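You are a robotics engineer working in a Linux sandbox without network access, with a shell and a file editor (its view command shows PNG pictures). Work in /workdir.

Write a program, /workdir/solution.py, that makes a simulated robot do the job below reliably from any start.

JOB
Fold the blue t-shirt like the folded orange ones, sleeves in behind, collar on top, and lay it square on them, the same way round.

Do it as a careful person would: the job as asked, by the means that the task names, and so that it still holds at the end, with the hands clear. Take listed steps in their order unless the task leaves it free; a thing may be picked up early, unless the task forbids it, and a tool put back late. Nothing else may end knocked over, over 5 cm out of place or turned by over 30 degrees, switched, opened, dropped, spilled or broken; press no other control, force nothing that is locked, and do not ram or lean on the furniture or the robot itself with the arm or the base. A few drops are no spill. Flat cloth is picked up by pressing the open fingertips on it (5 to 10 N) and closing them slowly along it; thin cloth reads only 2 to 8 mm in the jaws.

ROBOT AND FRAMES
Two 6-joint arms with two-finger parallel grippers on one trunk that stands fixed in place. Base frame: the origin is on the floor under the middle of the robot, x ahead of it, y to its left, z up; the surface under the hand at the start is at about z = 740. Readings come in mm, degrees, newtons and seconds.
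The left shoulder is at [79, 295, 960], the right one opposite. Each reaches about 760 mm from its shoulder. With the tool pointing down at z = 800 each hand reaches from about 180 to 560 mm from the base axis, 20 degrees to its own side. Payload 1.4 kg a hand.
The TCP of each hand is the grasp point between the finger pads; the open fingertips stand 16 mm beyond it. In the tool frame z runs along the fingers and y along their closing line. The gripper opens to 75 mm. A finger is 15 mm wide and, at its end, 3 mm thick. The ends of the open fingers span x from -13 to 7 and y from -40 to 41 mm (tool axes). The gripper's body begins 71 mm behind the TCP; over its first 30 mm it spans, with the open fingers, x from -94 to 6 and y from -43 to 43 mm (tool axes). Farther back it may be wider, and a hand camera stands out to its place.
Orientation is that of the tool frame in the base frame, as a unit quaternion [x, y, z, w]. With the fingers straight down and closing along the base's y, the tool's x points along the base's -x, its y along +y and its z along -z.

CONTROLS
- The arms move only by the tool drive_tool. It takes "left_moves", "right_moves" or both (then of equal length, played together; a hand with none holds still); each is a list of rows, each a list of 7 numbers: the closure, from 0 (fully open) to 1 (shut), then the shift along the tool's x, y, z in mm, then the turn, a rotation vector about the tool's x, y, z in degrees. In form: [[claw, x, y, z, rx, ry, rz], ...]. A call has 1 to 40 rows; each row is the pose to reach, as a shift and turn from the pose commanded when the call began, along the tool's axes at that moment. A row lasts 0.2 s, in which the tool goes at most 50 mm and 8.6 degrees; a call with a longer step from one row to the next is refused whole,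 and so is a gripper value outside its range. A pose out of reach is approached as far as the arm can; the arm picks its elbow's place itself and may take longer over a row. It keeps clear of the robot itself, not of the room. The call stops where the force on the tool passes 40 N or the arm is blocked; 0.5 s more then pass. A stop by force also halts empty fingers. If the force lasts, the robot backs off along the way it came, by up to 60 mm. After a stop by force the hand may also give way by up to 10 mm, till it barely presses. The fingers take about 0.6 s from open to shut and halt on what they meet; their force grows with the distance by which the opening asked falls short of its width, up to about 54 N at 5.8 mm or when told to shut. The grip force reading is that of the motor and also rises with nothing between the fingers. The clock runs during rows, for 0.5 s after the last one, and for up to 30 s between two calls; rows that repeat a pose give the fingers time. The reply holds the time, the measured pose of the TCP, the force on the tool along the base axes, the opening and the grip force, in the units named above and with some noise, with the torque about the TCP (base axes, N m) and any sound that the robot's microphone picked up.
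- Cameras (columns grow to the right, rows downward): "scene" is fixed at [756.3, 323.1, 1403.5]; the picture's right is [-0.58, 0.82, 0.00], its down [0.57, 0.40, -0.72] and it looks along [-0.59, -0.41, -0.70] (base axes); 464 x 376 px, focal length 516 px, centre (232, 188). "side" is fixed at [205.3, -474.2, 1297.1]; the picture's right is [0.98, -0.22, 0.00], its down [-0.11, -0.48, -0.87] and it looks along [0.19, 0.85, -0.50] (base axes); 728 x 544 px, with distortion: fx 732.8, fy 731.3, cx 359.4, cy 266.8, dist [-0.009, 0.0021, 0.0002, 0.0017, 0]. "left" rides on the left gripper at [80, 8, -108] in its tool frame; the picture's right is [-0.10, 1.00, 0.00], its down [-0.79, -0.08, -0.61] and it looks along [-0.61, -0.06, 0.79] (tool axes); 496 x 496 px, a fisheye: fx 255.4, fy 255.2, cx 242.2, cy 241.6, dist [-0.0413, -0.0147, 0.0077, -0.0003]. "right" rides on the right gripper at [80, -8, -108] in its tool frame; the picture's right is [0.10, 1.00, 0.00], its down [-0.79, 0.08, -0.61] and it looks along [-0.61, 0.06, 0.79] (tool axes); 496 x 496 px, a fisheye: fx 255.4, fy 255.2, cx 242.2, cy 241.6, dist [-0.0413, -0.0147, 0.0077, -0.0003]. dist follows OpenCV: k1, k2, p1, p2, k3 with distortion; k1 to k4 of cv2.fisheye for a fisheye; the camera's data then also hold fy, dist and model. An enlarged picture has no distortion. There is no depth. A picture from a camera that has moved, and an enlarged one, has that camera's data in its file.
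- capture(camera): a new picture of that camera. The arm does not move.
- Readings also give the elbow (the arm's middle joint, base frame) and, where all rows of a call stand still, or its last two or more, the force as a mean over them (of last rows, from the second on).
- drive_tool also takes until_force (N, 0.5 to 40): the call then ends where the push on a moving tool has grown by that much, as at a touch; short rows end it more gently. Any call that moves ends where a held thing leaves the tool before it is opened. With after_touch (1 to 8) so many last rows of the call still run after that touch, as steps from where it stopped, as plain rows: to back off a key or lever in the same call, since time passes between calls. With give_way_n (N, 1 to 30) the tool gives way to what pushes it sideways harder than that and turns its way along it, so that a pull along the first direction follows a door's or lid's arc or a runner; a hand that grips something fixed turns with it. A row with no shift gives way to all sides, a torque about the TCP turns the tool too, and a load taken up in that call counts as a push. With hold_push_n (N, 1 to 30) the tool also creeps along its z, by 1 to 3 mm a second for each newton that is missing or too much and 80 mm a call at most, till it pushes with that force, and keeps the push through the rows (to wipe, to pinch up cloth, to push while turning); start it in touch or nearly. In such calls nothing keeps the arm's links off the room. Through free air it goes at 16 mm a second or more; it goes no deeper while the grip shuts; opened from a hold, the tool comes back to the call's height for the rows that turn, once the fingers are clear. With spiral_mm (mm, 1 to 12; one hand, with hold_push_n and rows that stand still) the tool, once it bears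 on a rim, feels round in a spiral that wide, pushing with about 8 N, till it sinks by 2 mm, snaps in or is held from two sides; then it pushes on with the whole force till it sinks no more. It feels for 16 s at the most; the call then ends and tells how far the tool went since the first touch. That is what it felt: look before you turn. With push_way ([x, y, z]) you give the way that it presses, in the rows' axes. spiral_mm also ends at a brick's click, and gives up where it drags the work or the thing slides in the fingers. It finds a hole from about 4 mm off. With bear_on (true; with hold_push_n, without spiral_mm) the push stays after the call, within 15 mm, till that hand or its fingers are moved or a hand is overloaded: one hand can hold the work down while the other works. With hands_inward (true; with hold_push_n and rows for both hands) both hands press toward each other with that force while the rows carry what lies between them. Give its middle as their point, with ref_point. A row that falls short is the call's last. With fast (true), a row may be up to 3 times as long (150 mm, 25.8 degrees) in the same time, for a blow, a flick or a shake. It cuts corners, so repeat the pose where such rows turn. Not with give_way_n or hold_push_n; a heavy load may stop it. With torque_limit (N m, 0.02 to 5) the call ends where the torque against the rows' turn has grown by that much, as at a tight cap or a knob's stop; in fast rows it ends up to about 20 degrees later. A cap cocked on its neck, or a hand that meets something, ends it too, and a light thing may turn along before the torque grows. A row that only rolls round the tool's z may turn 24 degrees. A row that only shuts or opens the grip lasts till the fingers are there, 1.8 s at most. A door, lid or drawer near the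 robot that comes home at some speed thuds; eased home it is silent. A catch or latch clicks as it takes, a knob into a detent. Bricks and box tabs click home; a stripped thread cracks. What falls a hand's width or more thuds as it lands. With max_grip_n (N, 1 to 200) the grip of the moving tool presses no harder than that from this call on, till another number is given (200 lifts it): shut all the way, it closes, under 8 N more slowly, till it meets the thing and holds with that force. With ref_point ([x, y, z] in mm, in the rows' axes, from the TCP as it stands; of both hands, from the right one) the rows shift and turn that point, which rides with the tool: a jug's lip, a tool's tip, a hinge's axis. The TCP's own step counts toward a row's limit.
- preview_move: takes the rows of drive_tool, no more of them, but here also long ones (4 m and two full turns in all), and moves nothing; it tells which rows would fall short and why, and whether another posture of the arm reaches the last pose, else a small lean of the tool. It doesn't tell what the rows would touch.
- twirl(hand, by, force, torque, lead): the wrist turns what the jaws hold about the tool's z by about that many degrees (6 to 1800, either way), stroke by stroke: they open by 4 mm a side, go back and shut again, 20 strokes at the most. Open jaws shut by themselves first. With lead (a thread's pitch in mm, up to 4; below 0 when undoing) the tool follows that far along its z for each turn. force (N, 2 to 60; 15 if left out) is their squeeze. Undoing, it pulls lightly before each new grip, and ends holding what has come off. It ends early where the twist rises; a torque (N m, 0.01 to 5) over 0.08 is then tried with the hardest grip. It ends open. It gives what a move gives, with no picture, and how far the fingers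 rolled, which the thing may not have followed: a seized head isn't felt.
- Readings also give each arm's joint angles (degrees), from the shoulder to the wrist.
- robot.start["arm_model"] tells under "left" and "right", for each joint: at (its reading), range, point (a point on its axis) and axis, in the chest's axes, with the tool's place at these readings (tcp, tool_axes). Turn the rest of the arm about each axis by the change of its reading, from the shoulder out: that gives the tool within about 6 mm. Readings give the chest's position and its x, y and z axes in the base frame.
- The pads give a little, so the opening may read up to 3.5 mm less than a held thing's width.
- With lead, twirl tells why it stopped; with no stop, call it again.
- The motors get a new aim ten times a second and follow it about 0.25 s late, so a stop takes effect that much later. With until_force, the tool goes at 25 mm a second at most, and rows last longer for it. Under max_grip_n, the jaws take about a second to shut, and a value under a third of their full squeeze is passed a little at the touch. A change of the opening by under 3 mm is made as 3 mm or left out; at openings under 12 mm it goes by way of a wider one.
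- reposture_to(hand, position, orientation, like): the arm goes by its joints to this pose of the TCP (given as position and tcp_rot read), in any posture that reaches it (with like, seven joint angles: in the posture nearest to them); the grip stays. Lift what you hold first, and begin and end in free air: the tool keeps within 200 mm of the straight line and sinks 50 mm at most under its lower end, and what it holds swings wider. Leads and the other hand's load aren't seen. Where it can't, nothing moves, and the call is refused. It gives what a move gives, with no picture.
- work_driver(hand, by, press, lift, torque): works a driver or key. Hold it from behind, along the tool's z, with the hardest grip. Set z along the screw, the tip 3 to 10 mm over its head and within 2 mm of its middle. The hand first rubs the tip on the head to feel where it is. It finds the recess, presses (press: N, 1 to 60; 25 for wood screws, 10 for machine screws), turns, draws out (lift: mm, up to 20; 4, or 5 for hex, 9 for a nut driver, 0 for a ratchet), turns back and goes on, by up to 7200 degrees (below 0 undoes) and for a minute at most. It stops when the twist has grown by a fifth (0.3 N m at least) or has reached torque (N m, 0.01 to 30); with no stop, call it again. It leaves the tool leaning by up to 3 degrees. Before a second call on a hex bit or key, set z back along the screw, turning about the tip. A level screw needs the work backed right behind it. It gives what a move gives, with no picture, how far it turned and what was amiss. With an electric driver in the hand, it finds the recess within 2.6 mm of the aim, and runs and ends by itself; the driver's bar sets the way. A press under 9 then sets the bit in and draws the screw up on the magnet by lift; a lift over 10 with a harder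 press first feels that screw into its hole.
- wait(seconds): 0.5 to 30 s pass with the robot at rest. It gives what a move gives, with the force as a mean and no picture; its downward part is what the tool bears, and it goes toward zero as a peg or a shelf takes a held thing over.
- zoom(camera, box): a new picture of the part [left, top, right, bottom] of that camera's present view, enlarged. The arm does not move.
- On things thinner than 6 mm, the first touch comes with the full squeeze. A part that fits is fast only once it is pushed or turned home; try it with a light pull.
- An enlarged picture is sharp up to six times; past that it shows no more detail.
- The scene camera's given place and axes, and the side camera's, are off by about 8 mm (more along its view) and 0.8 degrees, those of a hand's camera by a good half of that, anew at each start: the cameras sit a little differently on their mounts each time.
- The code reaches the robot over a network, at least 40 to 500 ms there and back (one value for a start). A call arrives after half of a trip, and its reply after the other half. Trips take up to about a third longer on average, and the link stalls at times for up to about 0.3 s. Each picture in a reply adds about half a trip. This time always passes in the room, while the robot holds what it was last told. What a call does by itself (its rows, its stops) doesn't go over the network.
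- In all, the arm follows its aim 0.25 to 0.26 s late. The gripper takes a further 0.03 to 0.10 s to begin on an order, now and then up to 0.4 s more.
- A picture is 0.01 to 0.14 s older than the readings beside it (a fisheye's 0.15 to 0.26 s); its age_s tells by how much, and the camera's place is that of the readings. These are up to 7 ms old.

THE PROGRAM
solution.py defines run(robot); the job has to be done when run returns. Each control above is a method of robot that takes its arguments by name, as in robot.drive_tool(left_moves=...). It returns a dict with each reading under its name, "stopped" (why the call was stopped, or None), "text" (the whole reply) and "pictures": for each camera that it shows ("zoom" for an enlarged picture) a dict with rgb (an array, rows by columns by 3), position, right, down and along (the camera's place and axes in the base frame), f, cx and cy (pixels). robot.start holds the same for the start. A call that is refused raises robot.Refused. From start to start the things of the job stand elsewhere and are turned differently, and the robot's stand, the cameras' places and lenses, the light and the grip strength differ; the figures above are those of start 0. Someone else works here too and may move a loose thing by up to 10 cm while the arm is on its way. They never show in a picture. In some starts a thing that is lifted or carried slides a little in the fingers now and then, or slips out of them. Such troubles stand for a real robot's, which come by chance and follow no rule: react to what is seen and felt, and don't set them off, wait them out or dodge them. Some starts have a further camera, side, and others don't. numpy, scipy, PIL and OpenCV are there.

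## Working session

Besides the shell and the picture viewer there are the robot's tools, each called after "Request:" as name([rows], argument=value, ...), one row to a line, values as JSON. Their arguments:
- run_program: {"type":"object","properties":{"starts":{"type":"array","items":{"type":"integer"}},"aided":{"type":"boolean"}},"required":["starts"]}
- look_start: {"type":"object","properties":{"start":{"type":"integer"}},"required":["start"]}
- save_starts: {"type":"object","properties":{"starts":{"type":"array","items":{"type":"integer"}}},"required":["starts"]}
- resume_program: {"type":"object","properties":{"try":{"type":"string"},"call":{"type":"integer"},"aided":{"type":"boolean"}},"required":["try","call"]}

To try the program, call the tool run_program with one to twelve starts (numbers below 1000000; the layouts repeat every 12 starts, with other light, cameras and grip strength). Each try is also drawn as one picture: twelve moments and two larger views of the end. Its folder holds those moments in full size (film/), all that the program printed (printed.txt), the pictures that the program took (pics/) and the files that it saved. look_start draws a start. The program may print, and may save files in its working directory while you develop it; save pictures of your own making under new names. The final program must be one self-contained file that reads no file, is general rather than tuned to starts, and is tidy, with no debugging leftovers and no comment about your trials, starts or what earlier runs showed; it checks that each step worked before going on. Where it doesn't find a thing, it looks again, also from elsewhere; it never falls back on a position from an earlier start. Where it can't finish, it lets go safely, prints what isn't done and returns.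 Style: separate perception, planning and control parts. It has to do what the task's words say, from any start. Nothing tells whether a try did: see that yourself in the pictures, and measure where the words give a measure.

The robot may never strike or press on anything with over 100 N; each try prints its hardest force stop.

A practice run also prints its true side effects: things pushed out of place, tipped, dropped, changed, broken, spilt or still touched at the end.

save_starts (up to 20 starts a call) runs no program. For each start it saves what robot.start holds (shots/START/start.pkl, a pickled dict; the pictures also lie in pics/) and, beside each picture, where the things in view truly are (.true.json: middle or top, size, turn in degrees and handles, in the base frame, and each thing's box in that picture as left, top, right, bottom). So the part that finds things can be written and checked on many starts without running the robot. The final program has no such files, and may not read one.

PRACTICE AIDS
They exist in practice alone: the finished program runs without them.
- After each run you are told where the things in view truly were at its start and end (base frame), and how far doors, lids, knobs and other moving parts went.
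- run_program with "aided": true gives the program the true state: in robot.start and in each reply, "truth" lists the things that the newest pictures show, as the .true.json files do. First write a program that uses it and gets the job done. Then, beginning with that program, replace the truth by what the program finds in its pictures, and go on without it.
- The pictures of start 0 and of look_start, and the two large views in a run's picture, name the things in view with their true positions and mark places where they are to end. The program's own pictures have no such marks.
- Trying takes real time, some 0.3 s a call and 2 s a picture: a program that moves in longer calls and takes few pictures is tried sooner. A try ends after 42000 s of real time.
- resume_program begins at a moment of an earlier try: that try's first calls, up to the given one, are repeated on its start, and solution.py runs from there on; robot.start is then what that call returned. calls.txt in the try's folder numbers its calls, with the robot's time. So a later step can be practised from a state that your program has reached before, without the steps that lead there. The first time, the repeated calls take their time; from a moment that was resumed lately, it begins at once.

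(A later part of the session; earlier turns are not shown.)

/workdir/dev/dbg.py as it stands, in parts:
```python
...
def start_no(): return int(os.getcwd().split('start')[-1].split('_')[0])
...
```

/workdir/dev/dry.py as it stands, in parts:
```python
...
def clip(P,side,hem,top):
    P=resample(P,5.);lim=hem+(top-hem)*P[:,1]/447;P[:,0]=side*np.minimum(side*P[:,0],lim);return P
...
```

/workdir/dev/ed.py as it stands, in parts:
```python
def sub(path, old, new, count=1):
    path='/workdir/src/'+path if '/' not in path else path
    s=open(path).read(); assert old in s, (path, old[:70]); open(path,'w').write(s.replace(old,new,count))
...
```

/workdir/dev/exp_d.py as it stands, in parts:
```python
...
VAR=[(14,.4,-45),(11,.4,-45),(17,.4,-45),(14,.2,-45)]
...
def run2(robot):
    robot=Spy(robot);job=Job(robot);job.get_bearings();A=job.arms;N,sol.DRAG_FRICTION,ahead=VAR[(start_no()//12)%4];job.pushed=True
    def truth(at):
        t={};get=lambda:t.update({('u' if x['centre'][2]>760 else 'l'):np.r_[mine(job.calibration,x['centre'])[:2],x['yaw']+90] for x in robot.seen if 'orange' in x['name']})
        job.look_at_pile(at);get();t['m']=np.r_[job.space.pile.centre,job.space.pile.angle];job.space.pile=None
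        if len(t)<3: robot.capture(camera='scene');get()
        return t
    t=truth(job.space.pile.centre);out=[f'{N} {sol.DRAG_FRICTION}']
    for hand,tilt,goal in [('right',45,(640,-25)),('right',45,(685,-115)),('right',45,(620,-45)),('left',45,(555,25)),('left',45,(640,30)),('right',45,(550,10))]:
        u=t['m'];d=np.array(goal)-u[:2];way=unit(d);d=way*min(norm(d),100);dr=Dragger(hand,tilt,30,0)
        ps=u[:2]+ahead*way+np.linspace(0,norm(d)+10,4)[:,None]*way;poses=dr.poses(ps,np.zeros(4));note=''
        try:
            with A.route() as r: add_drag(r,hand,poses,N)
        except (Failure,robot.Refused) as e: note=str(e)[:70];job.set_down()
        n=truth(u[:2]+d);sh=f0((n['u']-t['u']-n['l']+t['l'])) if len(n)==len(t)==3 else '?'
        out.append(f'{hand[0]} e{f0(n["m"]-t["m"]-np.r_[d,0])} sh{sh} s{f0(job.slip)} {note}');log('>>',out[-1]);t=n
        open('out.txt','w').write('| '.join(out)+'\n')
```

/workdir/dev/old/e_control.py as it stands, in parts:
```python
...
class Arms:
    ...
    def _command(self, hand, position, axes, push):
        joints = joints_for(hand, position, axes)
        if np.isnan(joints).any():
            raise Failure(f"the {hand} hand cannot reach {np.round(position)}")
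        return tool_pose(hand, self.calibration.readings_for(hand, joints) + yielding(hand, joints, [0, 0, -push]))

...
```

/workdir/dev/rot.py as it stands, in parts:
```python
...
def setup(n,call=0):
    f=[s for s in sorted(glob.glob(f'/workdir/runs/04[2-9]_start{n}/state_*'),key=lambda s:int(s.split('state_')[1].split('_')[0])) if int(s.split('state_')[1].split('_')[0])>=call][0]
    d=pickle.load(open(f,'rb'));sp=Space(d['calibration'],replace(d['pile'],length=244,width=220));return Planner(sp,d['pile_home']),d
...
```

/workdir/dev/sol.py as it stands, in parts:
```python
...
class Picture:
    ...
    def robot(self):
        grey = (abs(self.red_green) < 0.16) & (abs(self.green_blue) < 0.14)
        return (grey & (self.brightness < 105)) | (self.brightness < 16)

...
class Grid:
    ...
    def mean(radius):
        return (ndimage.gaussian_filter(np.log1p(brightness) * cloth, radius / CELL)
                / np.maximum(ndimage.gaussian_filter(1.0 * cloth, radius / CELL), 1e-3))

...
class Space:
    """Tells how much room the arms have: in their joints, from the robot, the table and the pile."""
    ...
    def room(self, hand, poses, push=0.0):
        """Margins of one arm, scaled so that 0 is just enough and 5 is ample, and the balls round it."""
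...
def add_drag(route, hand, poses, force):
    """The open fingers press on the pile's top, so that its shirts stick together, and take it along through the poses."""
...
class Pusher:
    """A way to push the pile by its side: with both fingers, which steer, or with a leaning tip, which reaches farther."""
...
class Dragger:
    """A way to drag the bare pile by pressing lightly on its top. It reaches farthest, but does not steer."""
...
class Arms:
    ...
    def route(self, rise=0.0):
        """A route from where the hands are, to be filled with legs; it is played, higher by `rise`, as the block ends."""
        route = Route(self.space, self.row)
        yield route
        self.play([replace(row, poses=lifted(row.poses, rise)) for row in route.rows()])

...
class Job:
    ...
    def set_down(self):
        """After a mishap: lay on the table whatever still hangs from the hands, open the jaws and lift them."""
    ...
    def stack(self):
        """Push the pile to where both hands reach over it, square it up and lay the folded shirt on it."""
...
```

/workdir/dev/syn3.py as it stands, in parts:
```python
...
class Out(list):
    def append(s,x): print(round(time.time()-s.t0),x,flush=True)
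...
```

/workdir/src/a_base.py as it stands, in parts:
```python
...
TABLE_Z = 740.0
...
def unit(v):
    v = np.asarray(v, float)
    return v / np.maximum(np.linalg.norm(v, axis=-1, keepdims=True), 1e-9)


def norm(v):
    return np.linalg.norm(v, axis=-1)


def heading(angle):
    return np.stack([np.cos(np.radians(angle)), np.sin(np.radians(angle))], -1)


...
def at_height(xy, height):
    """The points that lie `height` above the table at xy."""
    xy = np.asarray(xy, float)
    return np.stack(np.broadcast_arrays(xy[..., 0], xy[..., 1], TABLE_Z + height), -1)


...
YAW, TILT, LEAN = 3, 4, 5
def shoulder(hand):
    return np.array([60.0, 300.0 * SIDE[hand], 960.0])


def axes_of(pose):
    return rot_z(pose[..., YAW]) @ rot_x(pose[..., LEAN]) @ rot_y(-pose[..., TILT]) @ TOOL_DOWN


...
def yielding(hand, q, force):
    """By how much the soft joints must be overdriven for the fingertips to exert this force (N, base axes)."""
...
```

```bash
cd /workdir/dev; cat rot.py syn3.py; sed -n 1,195p ../src/d_plan.py
```

```text
"planners of the rotated layouts from run 042"
from geo import *
def setup(n,call=0):
    f=[s for s in sorted(glob.glob(f'/workdir/runs/04[2-9]_start{n}/state_*'),key=lambda s:int(s.split('state_')[1].split('_')[0])) if int(s.split('state_')[1].split('_')[0])>=call][0]
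    d=pickle.load(open(f,'rb'));sp=Space(d['calibration'],replace(d['pile'],length=244,width=220));return Planner(sp,d['pile_home']),d
def L(l): return f'{f0(l.span.middle)} {l.span.angle:.0f} T{l.travel:.0f} c{l.cost:.1f}'
def draw(m,l,c,hang=440):
    m.poly([l.span.place(x) for x in HANDS],c,3);m.poly([l.span.place(x,l.travel) for x in HANDS],c,1)
    m.poly([l.span.place(x,a*np.sign(l.travel)) for x,a in(('left',0),('left',.8*hang),('right',.8*hang),('right',0))],c,1)
"end game dry run from run 042+ states, with noisy pushes: syn3.py start[:call[:seed]].."
import syn,rot
from syn2 import *
class Out(list):
    def append(s,x): print(round(time.time()-s.t0),x,flush=True)
class Syn3(Syn2):
    def look_at_pile(s,p):
        s.take_pictures(s.overlook(p));s.slip=np.zeros(2);s.note_pile(replace(s.space.pile,length=243,width=217))
    def shove(s,t):
        P=s.planner;Job.shove(s,t);e=t.end;s.space.pile=e=replace(e,centre=e.centre+s.rng.normal(0,8,2),angle=e.angle+s.rng.normal(0,4))
        p=t.pusher;s.out.append(f'   {type(p).__name__[0]}{p.hand[0]} t{p.tilt} l{getattr(p,"lean",0)} side{t.turn} -> {f0(e.centre)} {e.angle:.0f} goal {f0(t.goal.centre)} {t.goal.angle:.0f} stackcost {P.stacking_cost(e).item():.1f}')
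for a in sys.argv[1:] if __name__=='__main__' else ():
    n,call,seed=(list(map(int,a.split(':')))+[0,0])[:3];syn.setup=lambda _:rot.setup(n,call);sol.print=lambda *a:0
    J=Syn3(n,n+seed);J.out=Out();J.out.t0=time.time();J.pushed=call>0;J.out.append(f'== {a} home {rect(J.pile_home)} berth {rect(J.planner.berth)}')
    trial.said=lambda *a:a[0]=='lay start' and 0
    try: J.end()
    except Exception: J.out.append(traceback.format_exc(limit=-1))


# ======================================================================================
# Planning: where the arms can be, and routes for both of them
# ======================================================================================

SHELF_LOW, SHELF_HIGH = np.array([-200.0, -437.0, 600.0]), np.array([163.0, 437.0, 862.0])
MAST, MAST_RADIUS, UPPER_ARM_RADIUS = np.array([-40.0, 0.0]), 27.0, 48.0
# Balls that wrap an arm: the link that carries each, its place from that link's end, and its radius.
BALLS = np.array([[1, 0, 0, 0, 51], [1, 0, 0, -100, 48], [2, -200, 0, -8, 34], [2, -155, -10, -3, 32], [2, -101, -5, 4, 27],
                  [2, -51, -11, -1, 27], [2, 12, -10, -3, 42], [3, 2, 3, -7, 38], [3, 64, 5, -1, 42],
                  [4, -10, 42, -76, 20], [4, -10, -51, -68, 16], [4, -88, 35, -84, 12], [4, -88, -52, -78, 12],
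                  [4, -40, 0, -121, 30], [4, 33, 0, -123, 12], [4, 83, 8, -130, 18],
                  [4, -2, 35, -15, 12], [4, -7, -34, -18, 14]], float)
ABOVE_FINGERS = slice(0, -2)
BERTH = BALLS[:, 4] + np.r_[27, 6, 8, 15, 8, 4, 3, np.zeros(8), 6, 0, 0]  # some need more room from the other arm
PINCH_FORCE, FIRM_FORCE, DRAG_FORCE = 7.0, 9.5, 14.0


class Unreachable(Failure):
    """The arms cannot go where a plan wants them."""


def arm_balls(hand, q):
    points, axes = arm_chain(hand, q)
    links, places = BALLS[:, 0].astype(int), BALLS[:, 1:4] * [1, SIDE[hand], 1]
    return points[..., links, :] + (axes[..., links, :, :] @ places[..., None])[..., 0]


def body_gap(hand, balls):
    """How far an arm keeps from the shelf that carries it, from the mast and from its own upper arm."""
    shelf = norm(np.maximum(np.maximum(SHELF_LOW - balls, balls - SHELF_HIGH), 0))
    gaps = np.minimum(shelf, norm(balls[..., :2] - MAST) - MAST_RADIUS)
    out, way = balls - shoulder(hand), balls[..., :1, :] - shoulder(hand)
    share = np.clip((out * way).sum(-1) / (way * way).sum(-1), -0.4, 1)
    own = np.where(BALLS[:, 0] > 2, norm(out - share[..., None] * way) - UPPER_ARM_RADIUS, np.inf)
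    return (np.minimum(gaps, own) - BALLS[:, 4]).min(-1)


def arms_gap(left, right):
    squares = ((left ** 2).sum(-1)[..., :, None] + (right ** 2).sum(-1)[..., None, :]
               - 2 * left @ np.swapaxes(right, -1, -2))
    return (np.sqrt(np.maximum(squares, 0)) - BERTH[:, None] - BERTH).min((-1, -2))


def lean_share(height):
    """How much of a slope may go into leaning: none for a pinch, little near the table."""
    return np.clip(height / 120, 0.3, 1.0) if height else 0.0


def sloping(hand, points, yaws, slopes, share):
    """Poses whose fingers slope away from the shoulder."""
    off = np.radians(outward(hand, points) - yaws)
    tilts = slopes * (np.cos(off) if share else 1.0)
    return np.stack(np.broadcast_arrays(*np.moveaxis(points, -1, 0), yaws, tilts, share * slopes * np.sin(off)), -1)


@dataclass
class Stance:
    """Poses of a hand at one place, with what each costs and the balls round the arm as it touches and as it presses."""
    poses: np.ndarray
    costs: np.ndarray
    balls: np.ndarray


class Space:
    """Tells how much room the arms have: in their joints, from the robot, the table and the pile."""

    def __init__(self, calibration, pile=None):
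        self.calibration, self.pile = calibration, pile
        self.caution = 0.0  # added to the room between the arms, after the robot has found it too little

    def room(self, hand, poses, push=0.0):
        """Margins of one arm, scaled so that 0 is just enough and 5 is ample, and the balls round it."""
        joints = joints_for(hand, poses)
        readings = joints - self.calibration.errors[hand][:6]
        if push:
            joints = readings = readings + yielding(hand, joints, push)
        balls = arm_balls(hand, (joints + readings) / 2)
        below = balls[..., 2] - TABLE_Z + 8 * push
        if self.pile:
            below = np.minimum(below, np.maximum(below - PILE_HEIGHT, self.pile.outside(balls)))
        gaps = [(body_gap(hand, arm_balls(hand, readings)) - 4) / 2,
                ((below - BALLS[:, 4])[..., ABOVE_FINGERS].min(-1) - 4) / 2]
        return np.concatenate([joint_margins(readings) - 2, np.stack(gaps, -1)], -1), balls

    def margins(self, poses):
        """All margins for poses of both hands, which stand side by side in the last axis but one."""
        (left, left_balls), (right, right_balls) = (self.room(hand, poses[..., i, :]) for i, hand in enumerate(HANDS))
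        return np.concatenate([left, right, (arms_gap(left_balls, right_balls)[..., None] - 6) / 4], -1)

    def ground(self, place):
        return PILE_HEIGHT if self.pile and self.pile.outside(place) < 5 else 0.0

    def settle(self, hand, place, height, yaw):
        """The pose at this place and yaw that slopes just enough to leave the arm room."""
        slopes = np.arange(0.0, 86.0, 5.0)
        poses = sloping(hand, at_height(place, height), natural_yaw(hand, place, yaw), slopes, lean_share(height))
        return poses[np.argmax(np.minimum(self.room(hand, poses)[0].min(-1), 9) - slopes / 30)]

    def settle_both(self, places, height, yaws, wished_tilts):
        """Likewise for two hands so near that they could meet. A change of tilt wrings the cloth, and worse if the
        fingers turn away from the other hand; a lean only bends it."""
        tilts, leans = (a.ravel() for a in np.meshgrid(np.arange(-50.0, 81, 5), lean_share(height) * np.arange(-70.0, 71, 7)))
        stances = []
        for hand, place, other, yaw, wish in zip(HANDS, places, places[::-1], yaws, wished_tilts):
            poses = np.stack(np.broadcast_arrays(*at_height(place, height), yaw, tilts, leans), -1)
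            margins, balls = self.room(hand, poses)
            inward = (tilts - wish) * np.sign(heading(yaw) @ (other - place))
            costs = (np.maximum(inward / 30, -inward / 15) ** 2 + (leans / 70) ** 2
                     + (np.maximum(7 - margins.min(-1), 0) / 3) ** 2 + np.maximum(2 - margins.min(-1), 0) ** 2)
            best = np.argsort(costs)[:130]
            stances.append(Stance(poses[best], costs[best], balls[best]))
        left, right = stances
        costs = left.costs[:, None] + right.costs + (np.maximum(36 - arms_gap(left.balls[:, None], right.balls), 0) / 14) ** 2
        i, j = np.unravel_index(costs.argmin(), costs.shape)
        return {"left": left.poses[i], "right": right.poses[j]}

    def stance(self, hand, place, closing, play, wish=None, slide=(0.0, 0.0), tilt=0.0):
        """The ways to pinch at `place`, closing within `play` of `closing`; those near the yaw `wish` and `tilt` cost less."""
        turns = np.arange(-play, play + 1, 10.0 if play > 15 else 5.0)
        senses, turns, tilts = (a.ravel() for a in np.meshgrid([-90, 90], turns, np.arange(-15 if tilt else 0, 46, 5.0)))
        ground = self.ground(place)
        poses = sloping(hand, at_height(place, ground), natural_yaw(hand, place, closing + senses + turns), 0, 0)
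        poses[:, TILT] = tilts
        (free, balls), (pressed, pressed_balls) = self.room(hand, poses), self.room(hand, poses, PINCH_FORCE)
        fingertips = place + np.multiply.outer([0.5, -0.5], OPENING * heading(poses[:, YAW] + 90))
        least = np.minimum(np.minimum(free, pressed).min(-1), -self.calibration.table.outside(fingertips).max(0) / 2)
        if any(slide):
            least = np.minimum(least, self.room(hand, poses - np.r_[slide, 0, 0, 0, 0])[0].min(-1))
        if self.pile and not ground:
            least = np.minimum(least, (self.pile.outside(balls[:, -2:]).min(-1) - 14) / 2)
        costs = abs(tilts - tilt) / 45 + (turns / (play + 10)) ** 2 + np.maximum(6 - least, 0) / 4
        if wish is not None:
            costs += np.clip(abs(wrap(poses[:, YAW] - wish)) - play, 0, 70) / 40
        good = np.nonzero(least > 1.5)[0]
        good = good[np.argsort(costs[good])[:140]]
        return Stance(poses[good], costs[good], np.stack([balls[good], pressed_balls[good]], 1))

    def together(self, places, closings, play, wishes=(None, None), slide=(0.0, 0.0), tilts=(0.0, 0.0)):
        """The cost and the poses of the best way for both hands to pinch at once; no poses if there is none."""
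        left, right = (self.stance(*asked, play, wish, slide, tilt)
                       for *asked, wish, tilt in zip(HANDS, places, closings, wishes, tilts))
        gaps = arms_gap(left.balls[:, None], right.balls).min(-1)
        costs = np.where(gaps > 13 + self.caution, left.costs[:, None] + right.costs + np.maximum(25 - gaps, 0) / 12, np.inf)
        if not np.isfinite(costs).any():
            return np.inf, None
        i, j = np.unravel_index(costs.argmin(), costs.shape)
        return costs[i, j], {"left": left.poses[i], "right": right.poses[j]}


class Reach:
    """A table of the room that an arm has, by place and direction, in the best of some poses."""

    GRID, STEP = Grid((-210, -1020), (840, 1050), 30.0), 15.0

    def __init__(self, space, hand, poses_for, push=0.0):
        ways = np.arange(0.0, 360.0 + self.STEP, self.STEP)
        near = abs(norm(self.GRID.points - shoulder(hand)[:2]) - 480) < 350
        self.table = np.full((*self.GRID.shape, len(ways)), -30.0)
        for poses in poses_for(self.GRID.points[near][:, None], ways):
            self.table[near] = np.maximum(self.table[near], space.room(hand, poses, push)[0].min(-1))

    def cost(self, places, *ways):
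        """Nothing where the arm has ample room in one of these directions, and much where it has none."""
        cells = np.moveaxis(self.GRID.to_cells(np.atleast_2d(places)), -1, 0)[::-1]
        margin = np.max([ndimage.map_coordinates(self.table, np.broadcast_arrays(*cells, way % 360 / self.STEP),
                                                 order=1, mode="nearest") for way in ways], 0)
        return np.maximum(6 - margin, 0) / 5 + 1.5 * np.clip(2.5 - margin, 0, 12)


@functools.lru_cache(None)
def holding_reach(calibration, hand, height):
    """The reach, by yaw, of a hand that holds cloth at this height or pinches it on the table."""
    def poses_for(places, yaws):
        for slope in (0.0, 15.0, 30.0, 45.0, 60.0) if height < 100 else (40.0, 60.0, 80.0):
            yield sloping(hand, at_height(places, height), yaws, slope, lean_share(height))

    return Reach(Space(calibration), hand, poses_for, 0.0 if height else PINCH_FORCE)


ROW_SECONDS = 0.2
TURN_SPEED, LADEN_TURN_SPEED = 100.0, 60.0  # degrees per second; the soft wrists trail in quick turns
CLOSE_GAP = 170.0  # hands nearer to each other than this would wring cloth out of the jaws in quick turns


def lifted(pose, by):
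    return pose + [0, 0, by, 0, 0, 0]


def placed(pose, place, height):
    return np.r_[at_height(place, height), pose[3:]]


@dataclass
```

```bash
cd /workdir/dev; cat > /tmp/r.py <<'E'
import sys;sys.path.insert(0,'/workdir/dev')
from rot import *
P,d=setup(149);sp=Space(d['calibration']);hand='right'
Y,T,Ln=(a.ravel() for a in np.meshgrid(np.arange(-130,131,10.),np.arange(-40,56,5.),np.arange(-50,51,5.)))
for rel in (30,45,60,75,90,105,120,135,150):
    way=10+rel;best=None;old={}
    for r in range(460,740,10):
        place=shoulder(hand)[:2]+r*heading(10)
        poses=np.stack(np.broadcast_arrays(*at_height(place,0.),Y+10,T,Ln),-1);ax=axes_of(poses)
        m,b=sp.room(hand,poses);w=np.r_[heading(way),0]
        into=(b[...,:2]-place)@heading(way)-5
        clear=(np.hypot(np.maximum(-into,0),np.maximum(b[...,2]-TABLE_Z-56,0))-BALLS[:,4])[:,:-2].min(-1)
        ok=(m.min(-1)>2.5)&(ax[:,:,2]@w>0.15+0.3*np.maximum(-ax[:,:,0]@w,0))&(clear>0)
        if ok.any(): k=np.argmax(np.where(ok,m.min(-1),-9));best=(r,Y[k],T[k],Ln[k])
        for p in PUSHERS[5:]+[Pusher(hand,0,-12,42,0)]:
            if sp.room(hand,p.poses(place[None],np.array([way*1.]))[0])[0].min()>2.5: old[p.lean or p.tilt]=r
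    print(rel,best,old)
E
python3 /tmp/r.py; grep -n -A14 'def axes_of' ../src/a_base.py
```

```text
30 (690, np.float64(-50.0), np.float64(40.0), np.float64(30.0)) {10: 590, 22: 640, 33: 680}
45 (690, np.float64(-50.0), np.float64(40.0), np.float64(30.0)) {10: 580, 22: 630, 33: 670}
60 (690, np.float64(-30.0), np.float64(40.0), np.float64(30.0)) {-14: 560, -8: 550, 10: 580, 22: 630, 33: 670}
75 (680, np.float64(-110.0), np.float64(-15.0), np.float64(35.0)) {-14: 540, -8: 530, 10: 580, 22: 630, 33: 670}
90 (660, np.float64(70.0), np.float64(45.0), np.float64(-25.0)) {-14: 510, -8: 510, 10: 550, 22: 600, 33: 640}
105 (620, np.float64(10.0), np.float64(40.0), np.float64(30.0)) {-14: 480, -8: 490, 10: 530, 22: 570, 33: 610}
120 (590, np.float64(-30.0), np.float64(10.0), np.float64(40.0)) {-14: 460, -8: 480, 10: 500, 22: 540, 33: 570}
135 (540, np.float64(-20.0), np.float64(5.0), np.float64(40.0)) {-8: 460, 10: 470, 22: 500, 33: 520}
150 (510, np.float64(50.0), np.float64(25.0), np.float64(15.0)) {22: 470, 33: 480}
99:def axes_of(pose):
100-    return rot_z(pose[..., YAW]) @ rot_x(pose[..., LEAN]) @ rot_y(-pose[..., TILT]) @ TOOL_DOWN
101-
102-
103-def outward(hand, places):
104-    return bearing(np.asarray(places)[..., :2] - shoulder(hand)[:2])
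105-
106-
107-def limited_yaw(hand, place, yaw, limit):
108-    """The yaw that comes nearest to this one, without a full turn, and is at most `limit` off the way the arm points."""
109-    return np.clip(yaw, outward(hand, place) - limit, outward(hand, place) + limit)
110-
111-
112-def natural_yaw(hand, place, yaw, limit=180.0):
113-    """Likewise, after as many full turns as suit the arm."""
```

```bash
cd /workdir/dev; grep -B1 -A1 'passed its limit' ../runs/045_start65/log.txt | cut -c1-330 | head -8; python3 - <<'E'
s=open('exp_d.py').read()
a=s.index("    t=truth(job.space.pile.centre)")
s=s[:a]+'''    t=truth(job.space.pile.centre);out=[];home=t['m'][:2];left=heading(121)
    for name,w,dyaw,tilt,lean in [('base',75,0,45,0),('l-7',75,0,45,-7),('l+7',75,0,45,7),('shut',0,0,45,0),('w25',25,0,45,0),('t37',75,0,37,0),('shut37',0,0,37,0),('t55',75,0,55,0)]:
      res=[]
      for rep in range(2):
        u=t['m'];sg=-1 if (u[:2]-home)@left>-30 else 1;way=unit(sg*left*60+np.clip((home-u[:2])@heading(31)-15,-12,12)*heading(31));hand='right'
        ps=u[:2]-20*heading(31)-15*way+np.linspace(0,70,3)[:,None]*way;poses=Dragger(hand,tilt,0,0).poses(ps,np.zeros(3));poses[:,LEAN]=lean;note=''
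        try:
            with A.route() as r:
                sol.OPENING=w
                try: add_drag(r,hand,poses,14.)
                finally: sol.OPENING=75.
        except (Failure,robot.Refused) as e: note='!';job.set_down()
        n=truth(u[:2]+40*way);res.append(f'{"RL"[sg>0]}{(n["m"]-u)[:2]@way:.0f}{note}');t=n
      out.append(f'{name} '+' '.join(res)+f' s{job.slip[1]:.0f}');open('out.txt','w').write(' | '.join(out)+'\\n')
'''
s=s.replace("N,sol.DRAG_FRICTION,ahead=VAR[(start_no()//12)%4];","")
open('exp_d.py','w').write(s)
E
cat > /tmp/e.py <<'E'
from ed import *
sub('d_plan.py','yielding(hand, joints, push)','yielding(hand, joints, [0, 0, -push])')
E
PYTHONPATH=. python3 /tmp/e.py; python3 build.py; grep -n '^OPENING\|OPENING.*=' ../src/a_base.py
```

```text
#35 drive_tool t=28.8 real=3/46 rows=14 {'fast': True} L [276, 359, 1123] F[2, 0, 1] w75.0 R [612, 42, 795] F[10, 6, 7] w75.0 
#36 drive_tool t=33.7 real=7/53 rows=24 {'hold_push_n': 14, 'push_way': [0.5785428342773065, 0.019969256032895195, 0.8154075163498762]} L [276, 359, 1123] F[0, 0, -1] w75.0 R [680, -63, 767] F[-6, -2, 2] w75.0 stopped in row 22 (right hand): the force on the tool passed its limit at 50 N (the readings are from after the stop); t
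    TEXT stops so far: 1, the hardest at 50 N | stopped in row 22 (right hand): the force on the tool passed its limit at 50 N (the readings are from after the stop); the commanded pose is now the measured one
#37 drive_tool t=35.3 real=2/55 rows=5  L [276, 359, 1123] F[1, 0, 0] w75.0 R [642, -79, 869] F[4, 1, 0] w75.0 
--
    TEXT stops so far: 1, the hardest at 50 N
#46 drive_tool t=46.3 real=7/68 rows=33 {'hold_push_n': 14, 'push_way': [0.5785294938207296, 0.019969760875855596, 0.8154169690594448]} L [276, 358, 1122] F[0, 0, 1] w75.0 R [672, -66, 767] F[2, 1, 0] w75.0 stopped in row 20 (right hand): the force on the tool passed its limit at 114 N (the readings are from after the stop); the
    TEXT stops so far: 2, the hardest at 114 N | stopped in row 20 (right hand): the force on the tool passed its limit at 114 N (the readings are from after the stop); the commanded pose is now the measured one
84:FINGERTIP, OPENING = 16.0, 75.0
```

Request:
run_program(starts=[53,65,113,137,17], aided=true)

```text
start 53: the program ran to its end; ended at 217 s after 128 calls; force stops 0; side effects: none; picture: runs/047_start53/film.png
truly, at the start (base frame, mm): blue t-shirt middle [392.0, 265.0, 766.0], its own corners (two of the hem, then the upper outer ends) [[383.0, 206.0, 746.0], [357.0, 253.0, 742.0], [425.0, 256.0, 741.0], [266.0, 339.0, 747.0]], the middle of its top edge [380.0, 319.0, 742.0], 20% lying open; folded orange t-shirt middle [611.0, 74.0, 771.0], turned -58.0 degrees; folded orange t-shirt middle [609.0, 73.0, 750.0], turned -61.0 degrees
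truly, at the end (base frame, mm): blue t-shirt middle [392.0, 265.0, 766.0], its own corners (two of the hem, then the upper outer ends) [[383.0, 206.0, 746.0], [357.0, 253.0, 742.0], [425.0, 256.0, 741.0], [266.0, 339.0, 747.0]], the middle of its top edge [380.0, 319.0, 742.0], 20% lying open; folded orange t-shirt middle [606.0, 71.0, 771.0], turned -60.0 degrees; folded orange t-shirt middle [601.0, 85.0, 750.0], turned -61.0 degrees

start 65: the program ran to its end; ended at 199 s after 131 calls; force stops 0; side effects: none; picture: runs/047_start65/film.png
truly, at the start (base frame, mm): blue t-shirt middle [392.0, 265.0, 766.0], its own corners (two of the hem, then the upper outer ends) [[383.0, 206.0, 746.0], [357.0, 253.0, 742.0], [425.0, 256.0, 741.0], [266.0, 339.0, 747.0]], the middle of its top edge [380.0, 319.0, 742.0], 20% lying open; folded orange t-shirt middle [611.0, 74.0, 771.0], turned -58.0 degrees; folded orange t-shirt middle [609.0, 73.0, 750.0], turned -61.0 degrees
truly, at the end (base frame, mm): blue t-shirt middle [392.0, 265.0, 766.0], its own corners (two of the hem, then the upper outer ends) [[383.0, 206.0, 746.0], [357.0, 253.0, 742.0], [425.0, 256.0, 741.0], [266.0, 339.0, 747.0]], the middle of its top edge [380.0, 319.0, 742.0], 20% lying open

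start 113: the program ran to its end; ended at 236 s after 128 calls; force stops 0; side effects: none; picture: runs/047_start113/film.png
truly, at the start (base frame, mm): blue t-shirt middle [392.0, 265.0, 766.0], its own corners (two of the hem, then the upper outer ends) [[383.0, 206.0, 746.0], [357.0, 253.0, 742.0], [425.0, 256.0, 741.0], [266.0, 339.0, 747.0]], the middle of its top edge [380.0, 319.0, 742.0], 20% lying open; folded orange t-shirt middle [611.0, 74.0, 771.0], turned -58.0 degrees; folded orange t-shirt middle [609.0, 73.0, 750.0], turned -61.0 degrees
truly, at the end (base frame, mm): blue t-shirt middle [392.0, 265.0, 766.0], its own corners (two of the hem, then the upper outer ends) [[383.0, 206.0, 746.0], [357.0, 253.0, 742.0], [425.0, 256.0, 741.0], [266.0, 339.0, 747.0]], the middle of its top edge [380.0, 319.0, 742.0], 20% lying open; folded orange t-shirt middle [622.0, 35.0, 771.0], turned -58.0 degrees; folded orange t-shirt middle [622.0, 45.0, 750.0], turned -61.0 degrees

start 137: the program ran to its end; ended at 199 s after 128 calls; force stops 0; side effects: none; picture: runs/047_start137/film.png
truly, at the start (base frame, mm): blue t-shirt middle [392.0, 265.0, 766.0], its own corners (two of the hem, then the upper outer ends) [[383.0, 206.0, 746.0], [357.0, 253.0, 742.0], [425.0, 256.0, 741.0], [266.0, 339.0, 747.0]], the middle of its top edge [380.0, 319.0, 742.0], 20% lying open; folded orange t-shirt middle [611.0, 74.0, 771.0], turned -58.0 degrees; folded orange t-shirt middle [609.0, 73.0, 750.0], turned -61.0 degrees
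truly, at the end (base frame, mm): blue t-shirt middle [392.0, 265.0, 766.0], its own corners (two of the hem, then the upper outer ends) [[383.0, 206.0, 746.0], [357.0, 253.0, 742.0], [425.0, 256.0, 741.0], [266.0, 339.0, 747.0]], the middle of its top edge [380.0, 319.0, 742.0], 20% lying open; folded orange t-shirt middle [621.0, 48.0, 750.0], turned -70.0 degrees; folded orange t-shirt middle [634.0, 10.0, 771.0], turned -66.0 degrees

start 17: the program ran to its end; ended at 266 s after 128 calls; force stops 0; side effects: ct pile was pushed out of place; picture: runs/047_start17/film.png
truly, at the start (base frame, mm): blue t-shirt middle [392.0, 265.0, 766.0], its own corners (two of the hem, then the upper outer ends) [[383.0, 206.0, 746.0], [357.0, 253.0, 742.0], [425.0, 256.0, 741.0], [266.0, 339.0, 747.0]], the middle of its top edge [380.0, 319.0, 742.0], 20% lying open; folded orange t-shirt middle [611.0, 74.0, 771.0], turned -58.0 degrees; folded orange t-shirt middle [609.0, 73.0, 750.0], turned -61.0 degrees
truly, at the end (base frame, mm): blue t-shirt middle [392.0, 265.0, 766.0], its own corners (two of the hem, then the upper outer ends) [[383.0, 206.0, 746.0], [357.0, 253.0, 742.0], [425.0, 256.0, 741.0], [266.0, 339.0, 747.0]], the middle of its top edge [380.0, 319.0, 742.0], 20% lying open; folded orange t-shirt middle [637.0, 10.0, 771.0], turned -65.0 degrees; folded orange t-shirt middle [631.0, 32.0, 750.0], turned -70.0 degrees
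```

```bash
cd /workdir/runs; for s in 53 65 113 137 17; do echo "$s: $(cat 047_start$s/out.txt)"; done
```

```text
53: base R2 R0 s-3 | l-7 R-1 R0 s-1 | l+7 R-2 R-1 s-2 | shut R-0 R1 s-1 | w25 R-0 R0 s-1 | t37 R40 L48 s-16 | shut37 R41 L40 s-18 | t55 R2 R0 s-17
65: base R1 R2 s0 | l-7 R0 R-0 s1 | l+7 R1 R-1 s-2 | shut R11 R4 s-2 | w25 R7 R-1 s-2 | t37 R49 L51 s-2 | shut37 R49 L36 s-1 | t55 L0 L1 s-4
113: base R12 R11 s-6 | l-7 R-1 R2 s-6 | l+7 R3 R2 s-7 | shut R4 L0 s-6 | w25 L1 L0 s-6 | t37 L50 R46 s-8 | shut37 R51 L42 s-7 | t55 L1 L-2 s-8
137: base R26 R38 s-3 | l-7 L-4 L19 s-5 | l+7 L-0 L37 s-6 | shut R25 L49 s-17 | w25 R24 R43 s-16 | t37 L46 R49 s-15 | shut37 L48 R44 s-18 | t55 L0 L-0 s-15
17: base R23 R48 s-7 | l-7 L10 L7 s-12 | l+7 L-0 L1 s-12 | shut L42 R40 s-11 | w25 L41 R41 s-12 | t37 L49 R49 s-13 | shut37 L38 R49 s-12 | t55 L-0 L-0 s-12
```

```bash
cd /workdir/dev; cat > /tmp/p.py <<'E'
import re,glob,numpy as np,collections
num=lambda s:np.array([float(x) for x in re.findall(r'-?\d+\.?\d*',s)])
D=collections.defaultdict(list);R=[]
wrap=lambda a:(a+180)%360-180
for d in sorted(glob.glob('/workdir/runs/04[0-3]_*')):
    cur=None
    for l in open(d+'/log.txt'):
        if l.startswith('>> STEP'): step=l.split()[2];kind=step
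        if l.startswith('>> HOLD'): kind='long' if l.split()[2] in('seam','fold') else 'corner'
        if l.startswith('>> pinch'):
            for m in re.finditer(r"\('.', (\[.*?\]), 'err', (\[.*?\]), ([\d.]+)\)",l):
                t=num(m[1])[3]
                if float(m[3])<30: D[kind,0 if t<30 else 30 if t<40 else t].append(float(m[3]))
        if l.startswith('>> shove P') and d[14:17]>'040':
            m=re.match(r">> shove (\w+)\(hand='(\w+)', (.*?)\) from (.*?) to (.*?) goal (.*?W\d+) (\[.*?\]) (\[.*?\])",l);cur=(num(m[4]),num(m[5]),num(m[7]),np.array([79,295 if m[2]=='left' else -295]))
        elif l.startswith('>> shove') or 'passed its' in l or 'no room' in l: cur=None
        elif cur and (l.startswith('>> pile c') or l.startswith('>> frame') and step=='restore'):
            a,b,p,sh=cur;cur=None;c=num(l);ch=b[:2]-a[:2];ang=np.degrees(np.arctan2(ch[1],ch[0]));mid=a[2]+wrap(b[2]-a[2])/2;dr=(ang-mid+45)%90-45;w=np.radians(ang-dr);f=np.array([np.cos(w),np.sin(w)]);lf=np.array([-f[1],f[0]])
            o=(p[:2]-sh)/np.linalg.norm(p[:2]-sh);s=np.sign(o@lf)
            R.append([p[5]!=0,np.linalg.norm(ch),s*(ch@lf),s*wrap(b[2]-a[2]),(c-b)[:2]@f,s*((c-b)[:2]@lf),s*wrap(c[2]-b[2])] if len(c)==len(b) else [p[5]!=0,np.linalg.norm(ch),s*(ch@lf),s*wrap(b[2]-a[2]),(c[:2]-b[:2])@f,s*((c[:2]-b[:2])@lf),s*wrap(c[2]-b[2])])
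for k in sorted(D): v=np.array(D[k]);print(k,len(v),'mean',v.mean().round(1),'empty',(v<1.2).sum(),'thin',(v<(4.9 if k[0] in('halve','stack') else 2.5)).sum())
R=np.array(R,float);np.set_printoptions(precision=2,suppress=True)
for t in(0,1):
    r=R[R[:,0]==t];X=np.c_[np.ones(len(r)),r[:,1:4]];print('tip' if t else 'steer',len(r))
    for j,n in enumerate(('ahead','out','angle')): c=np.linalg.lstsq(X,r[:,4+j],rcond=None)[0];print(n,c,'sd',r[:,4+j].std().round(1),'->',(r[:,4+j]-X@c).std().round(1))
E
python3 /tmp/p.py
```

```text
('corner', 0) 696 mean 5.7 empty 3 thin 7
('corner', 30) 86 mean 5.4 empty 0 thin 1
('corner', np.float64(40.0)) 54 mean 5.5 empty 0 thin 0
('corner', np.float64(45.0)) 42 mean 5.0 empty 0 thin 0
('fetch', 0) 25 mean 7.1 empty 1 thin 1
('fetch', np.float64(40.0)) 1 mean 5.0 empty 0 thin 0
('halve', 0) 50 mean 6.4 empty 1 thin 11
('halve', 30) 10 mean 5.6 empty 0 thin 2
('halve', np.float64(40.0)) 9 mean 8.4 empty 0 thin 0
('halve', np.float64(45.0)) 20 mean 7.2 empty 0 thin 0
('inspect', 0) 2 mean 6.1 empty 0 thin 0
('inspect', np.float64(45.0)) 2 mean 6.8 empty 0 thin 0
('long', 0) 411 mean 4.2 empty 0 thin 7
('long', 30) 52 mean 3.9 empty 0 thin 0
('long', np.float64(40.0)) 68 mean 4.1 empty 0 thin 0
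('long', np.float64(45.0)) 53 mean 4.5 empty 0 thin 0
('stack', 0) 12 mean 6.8 empty 0 thin 0
('stack', 30) 7 mean 6.4 empty 0 thin 0
('stack', np.float64(40.0)) 14 mean 7.1 empty 0 thin 0
('stack', np.float64(45.0)) 7 mean 7.1 empty 0 thin 0
('tuck', 0) 78 mean 4.3 empty 0 thin 1
('tuck', 30) 6 mean 3.2 empty 0 thin 0
steer 33
ahead [40.47 -0.1   0.4   1.61] sd 71.5 -> 53.1
out [ 4.08  0.02 -0.36  0.34] sd 18.6 -> 8.8
angle [-3.19 -0.04 -0.2  -0.27] sd 11.7 -> 7.5
tip 37
ahead [-7.64 -0.04 -0.14 -0.01] sd 12.9 -> 12.6
out [ 0.54  0.02 -0.11  0.33] sd 8.4 -> 5.6
angle [-0.47  0.02  0.06  0.27] sd 7.0 -> 5.0
```

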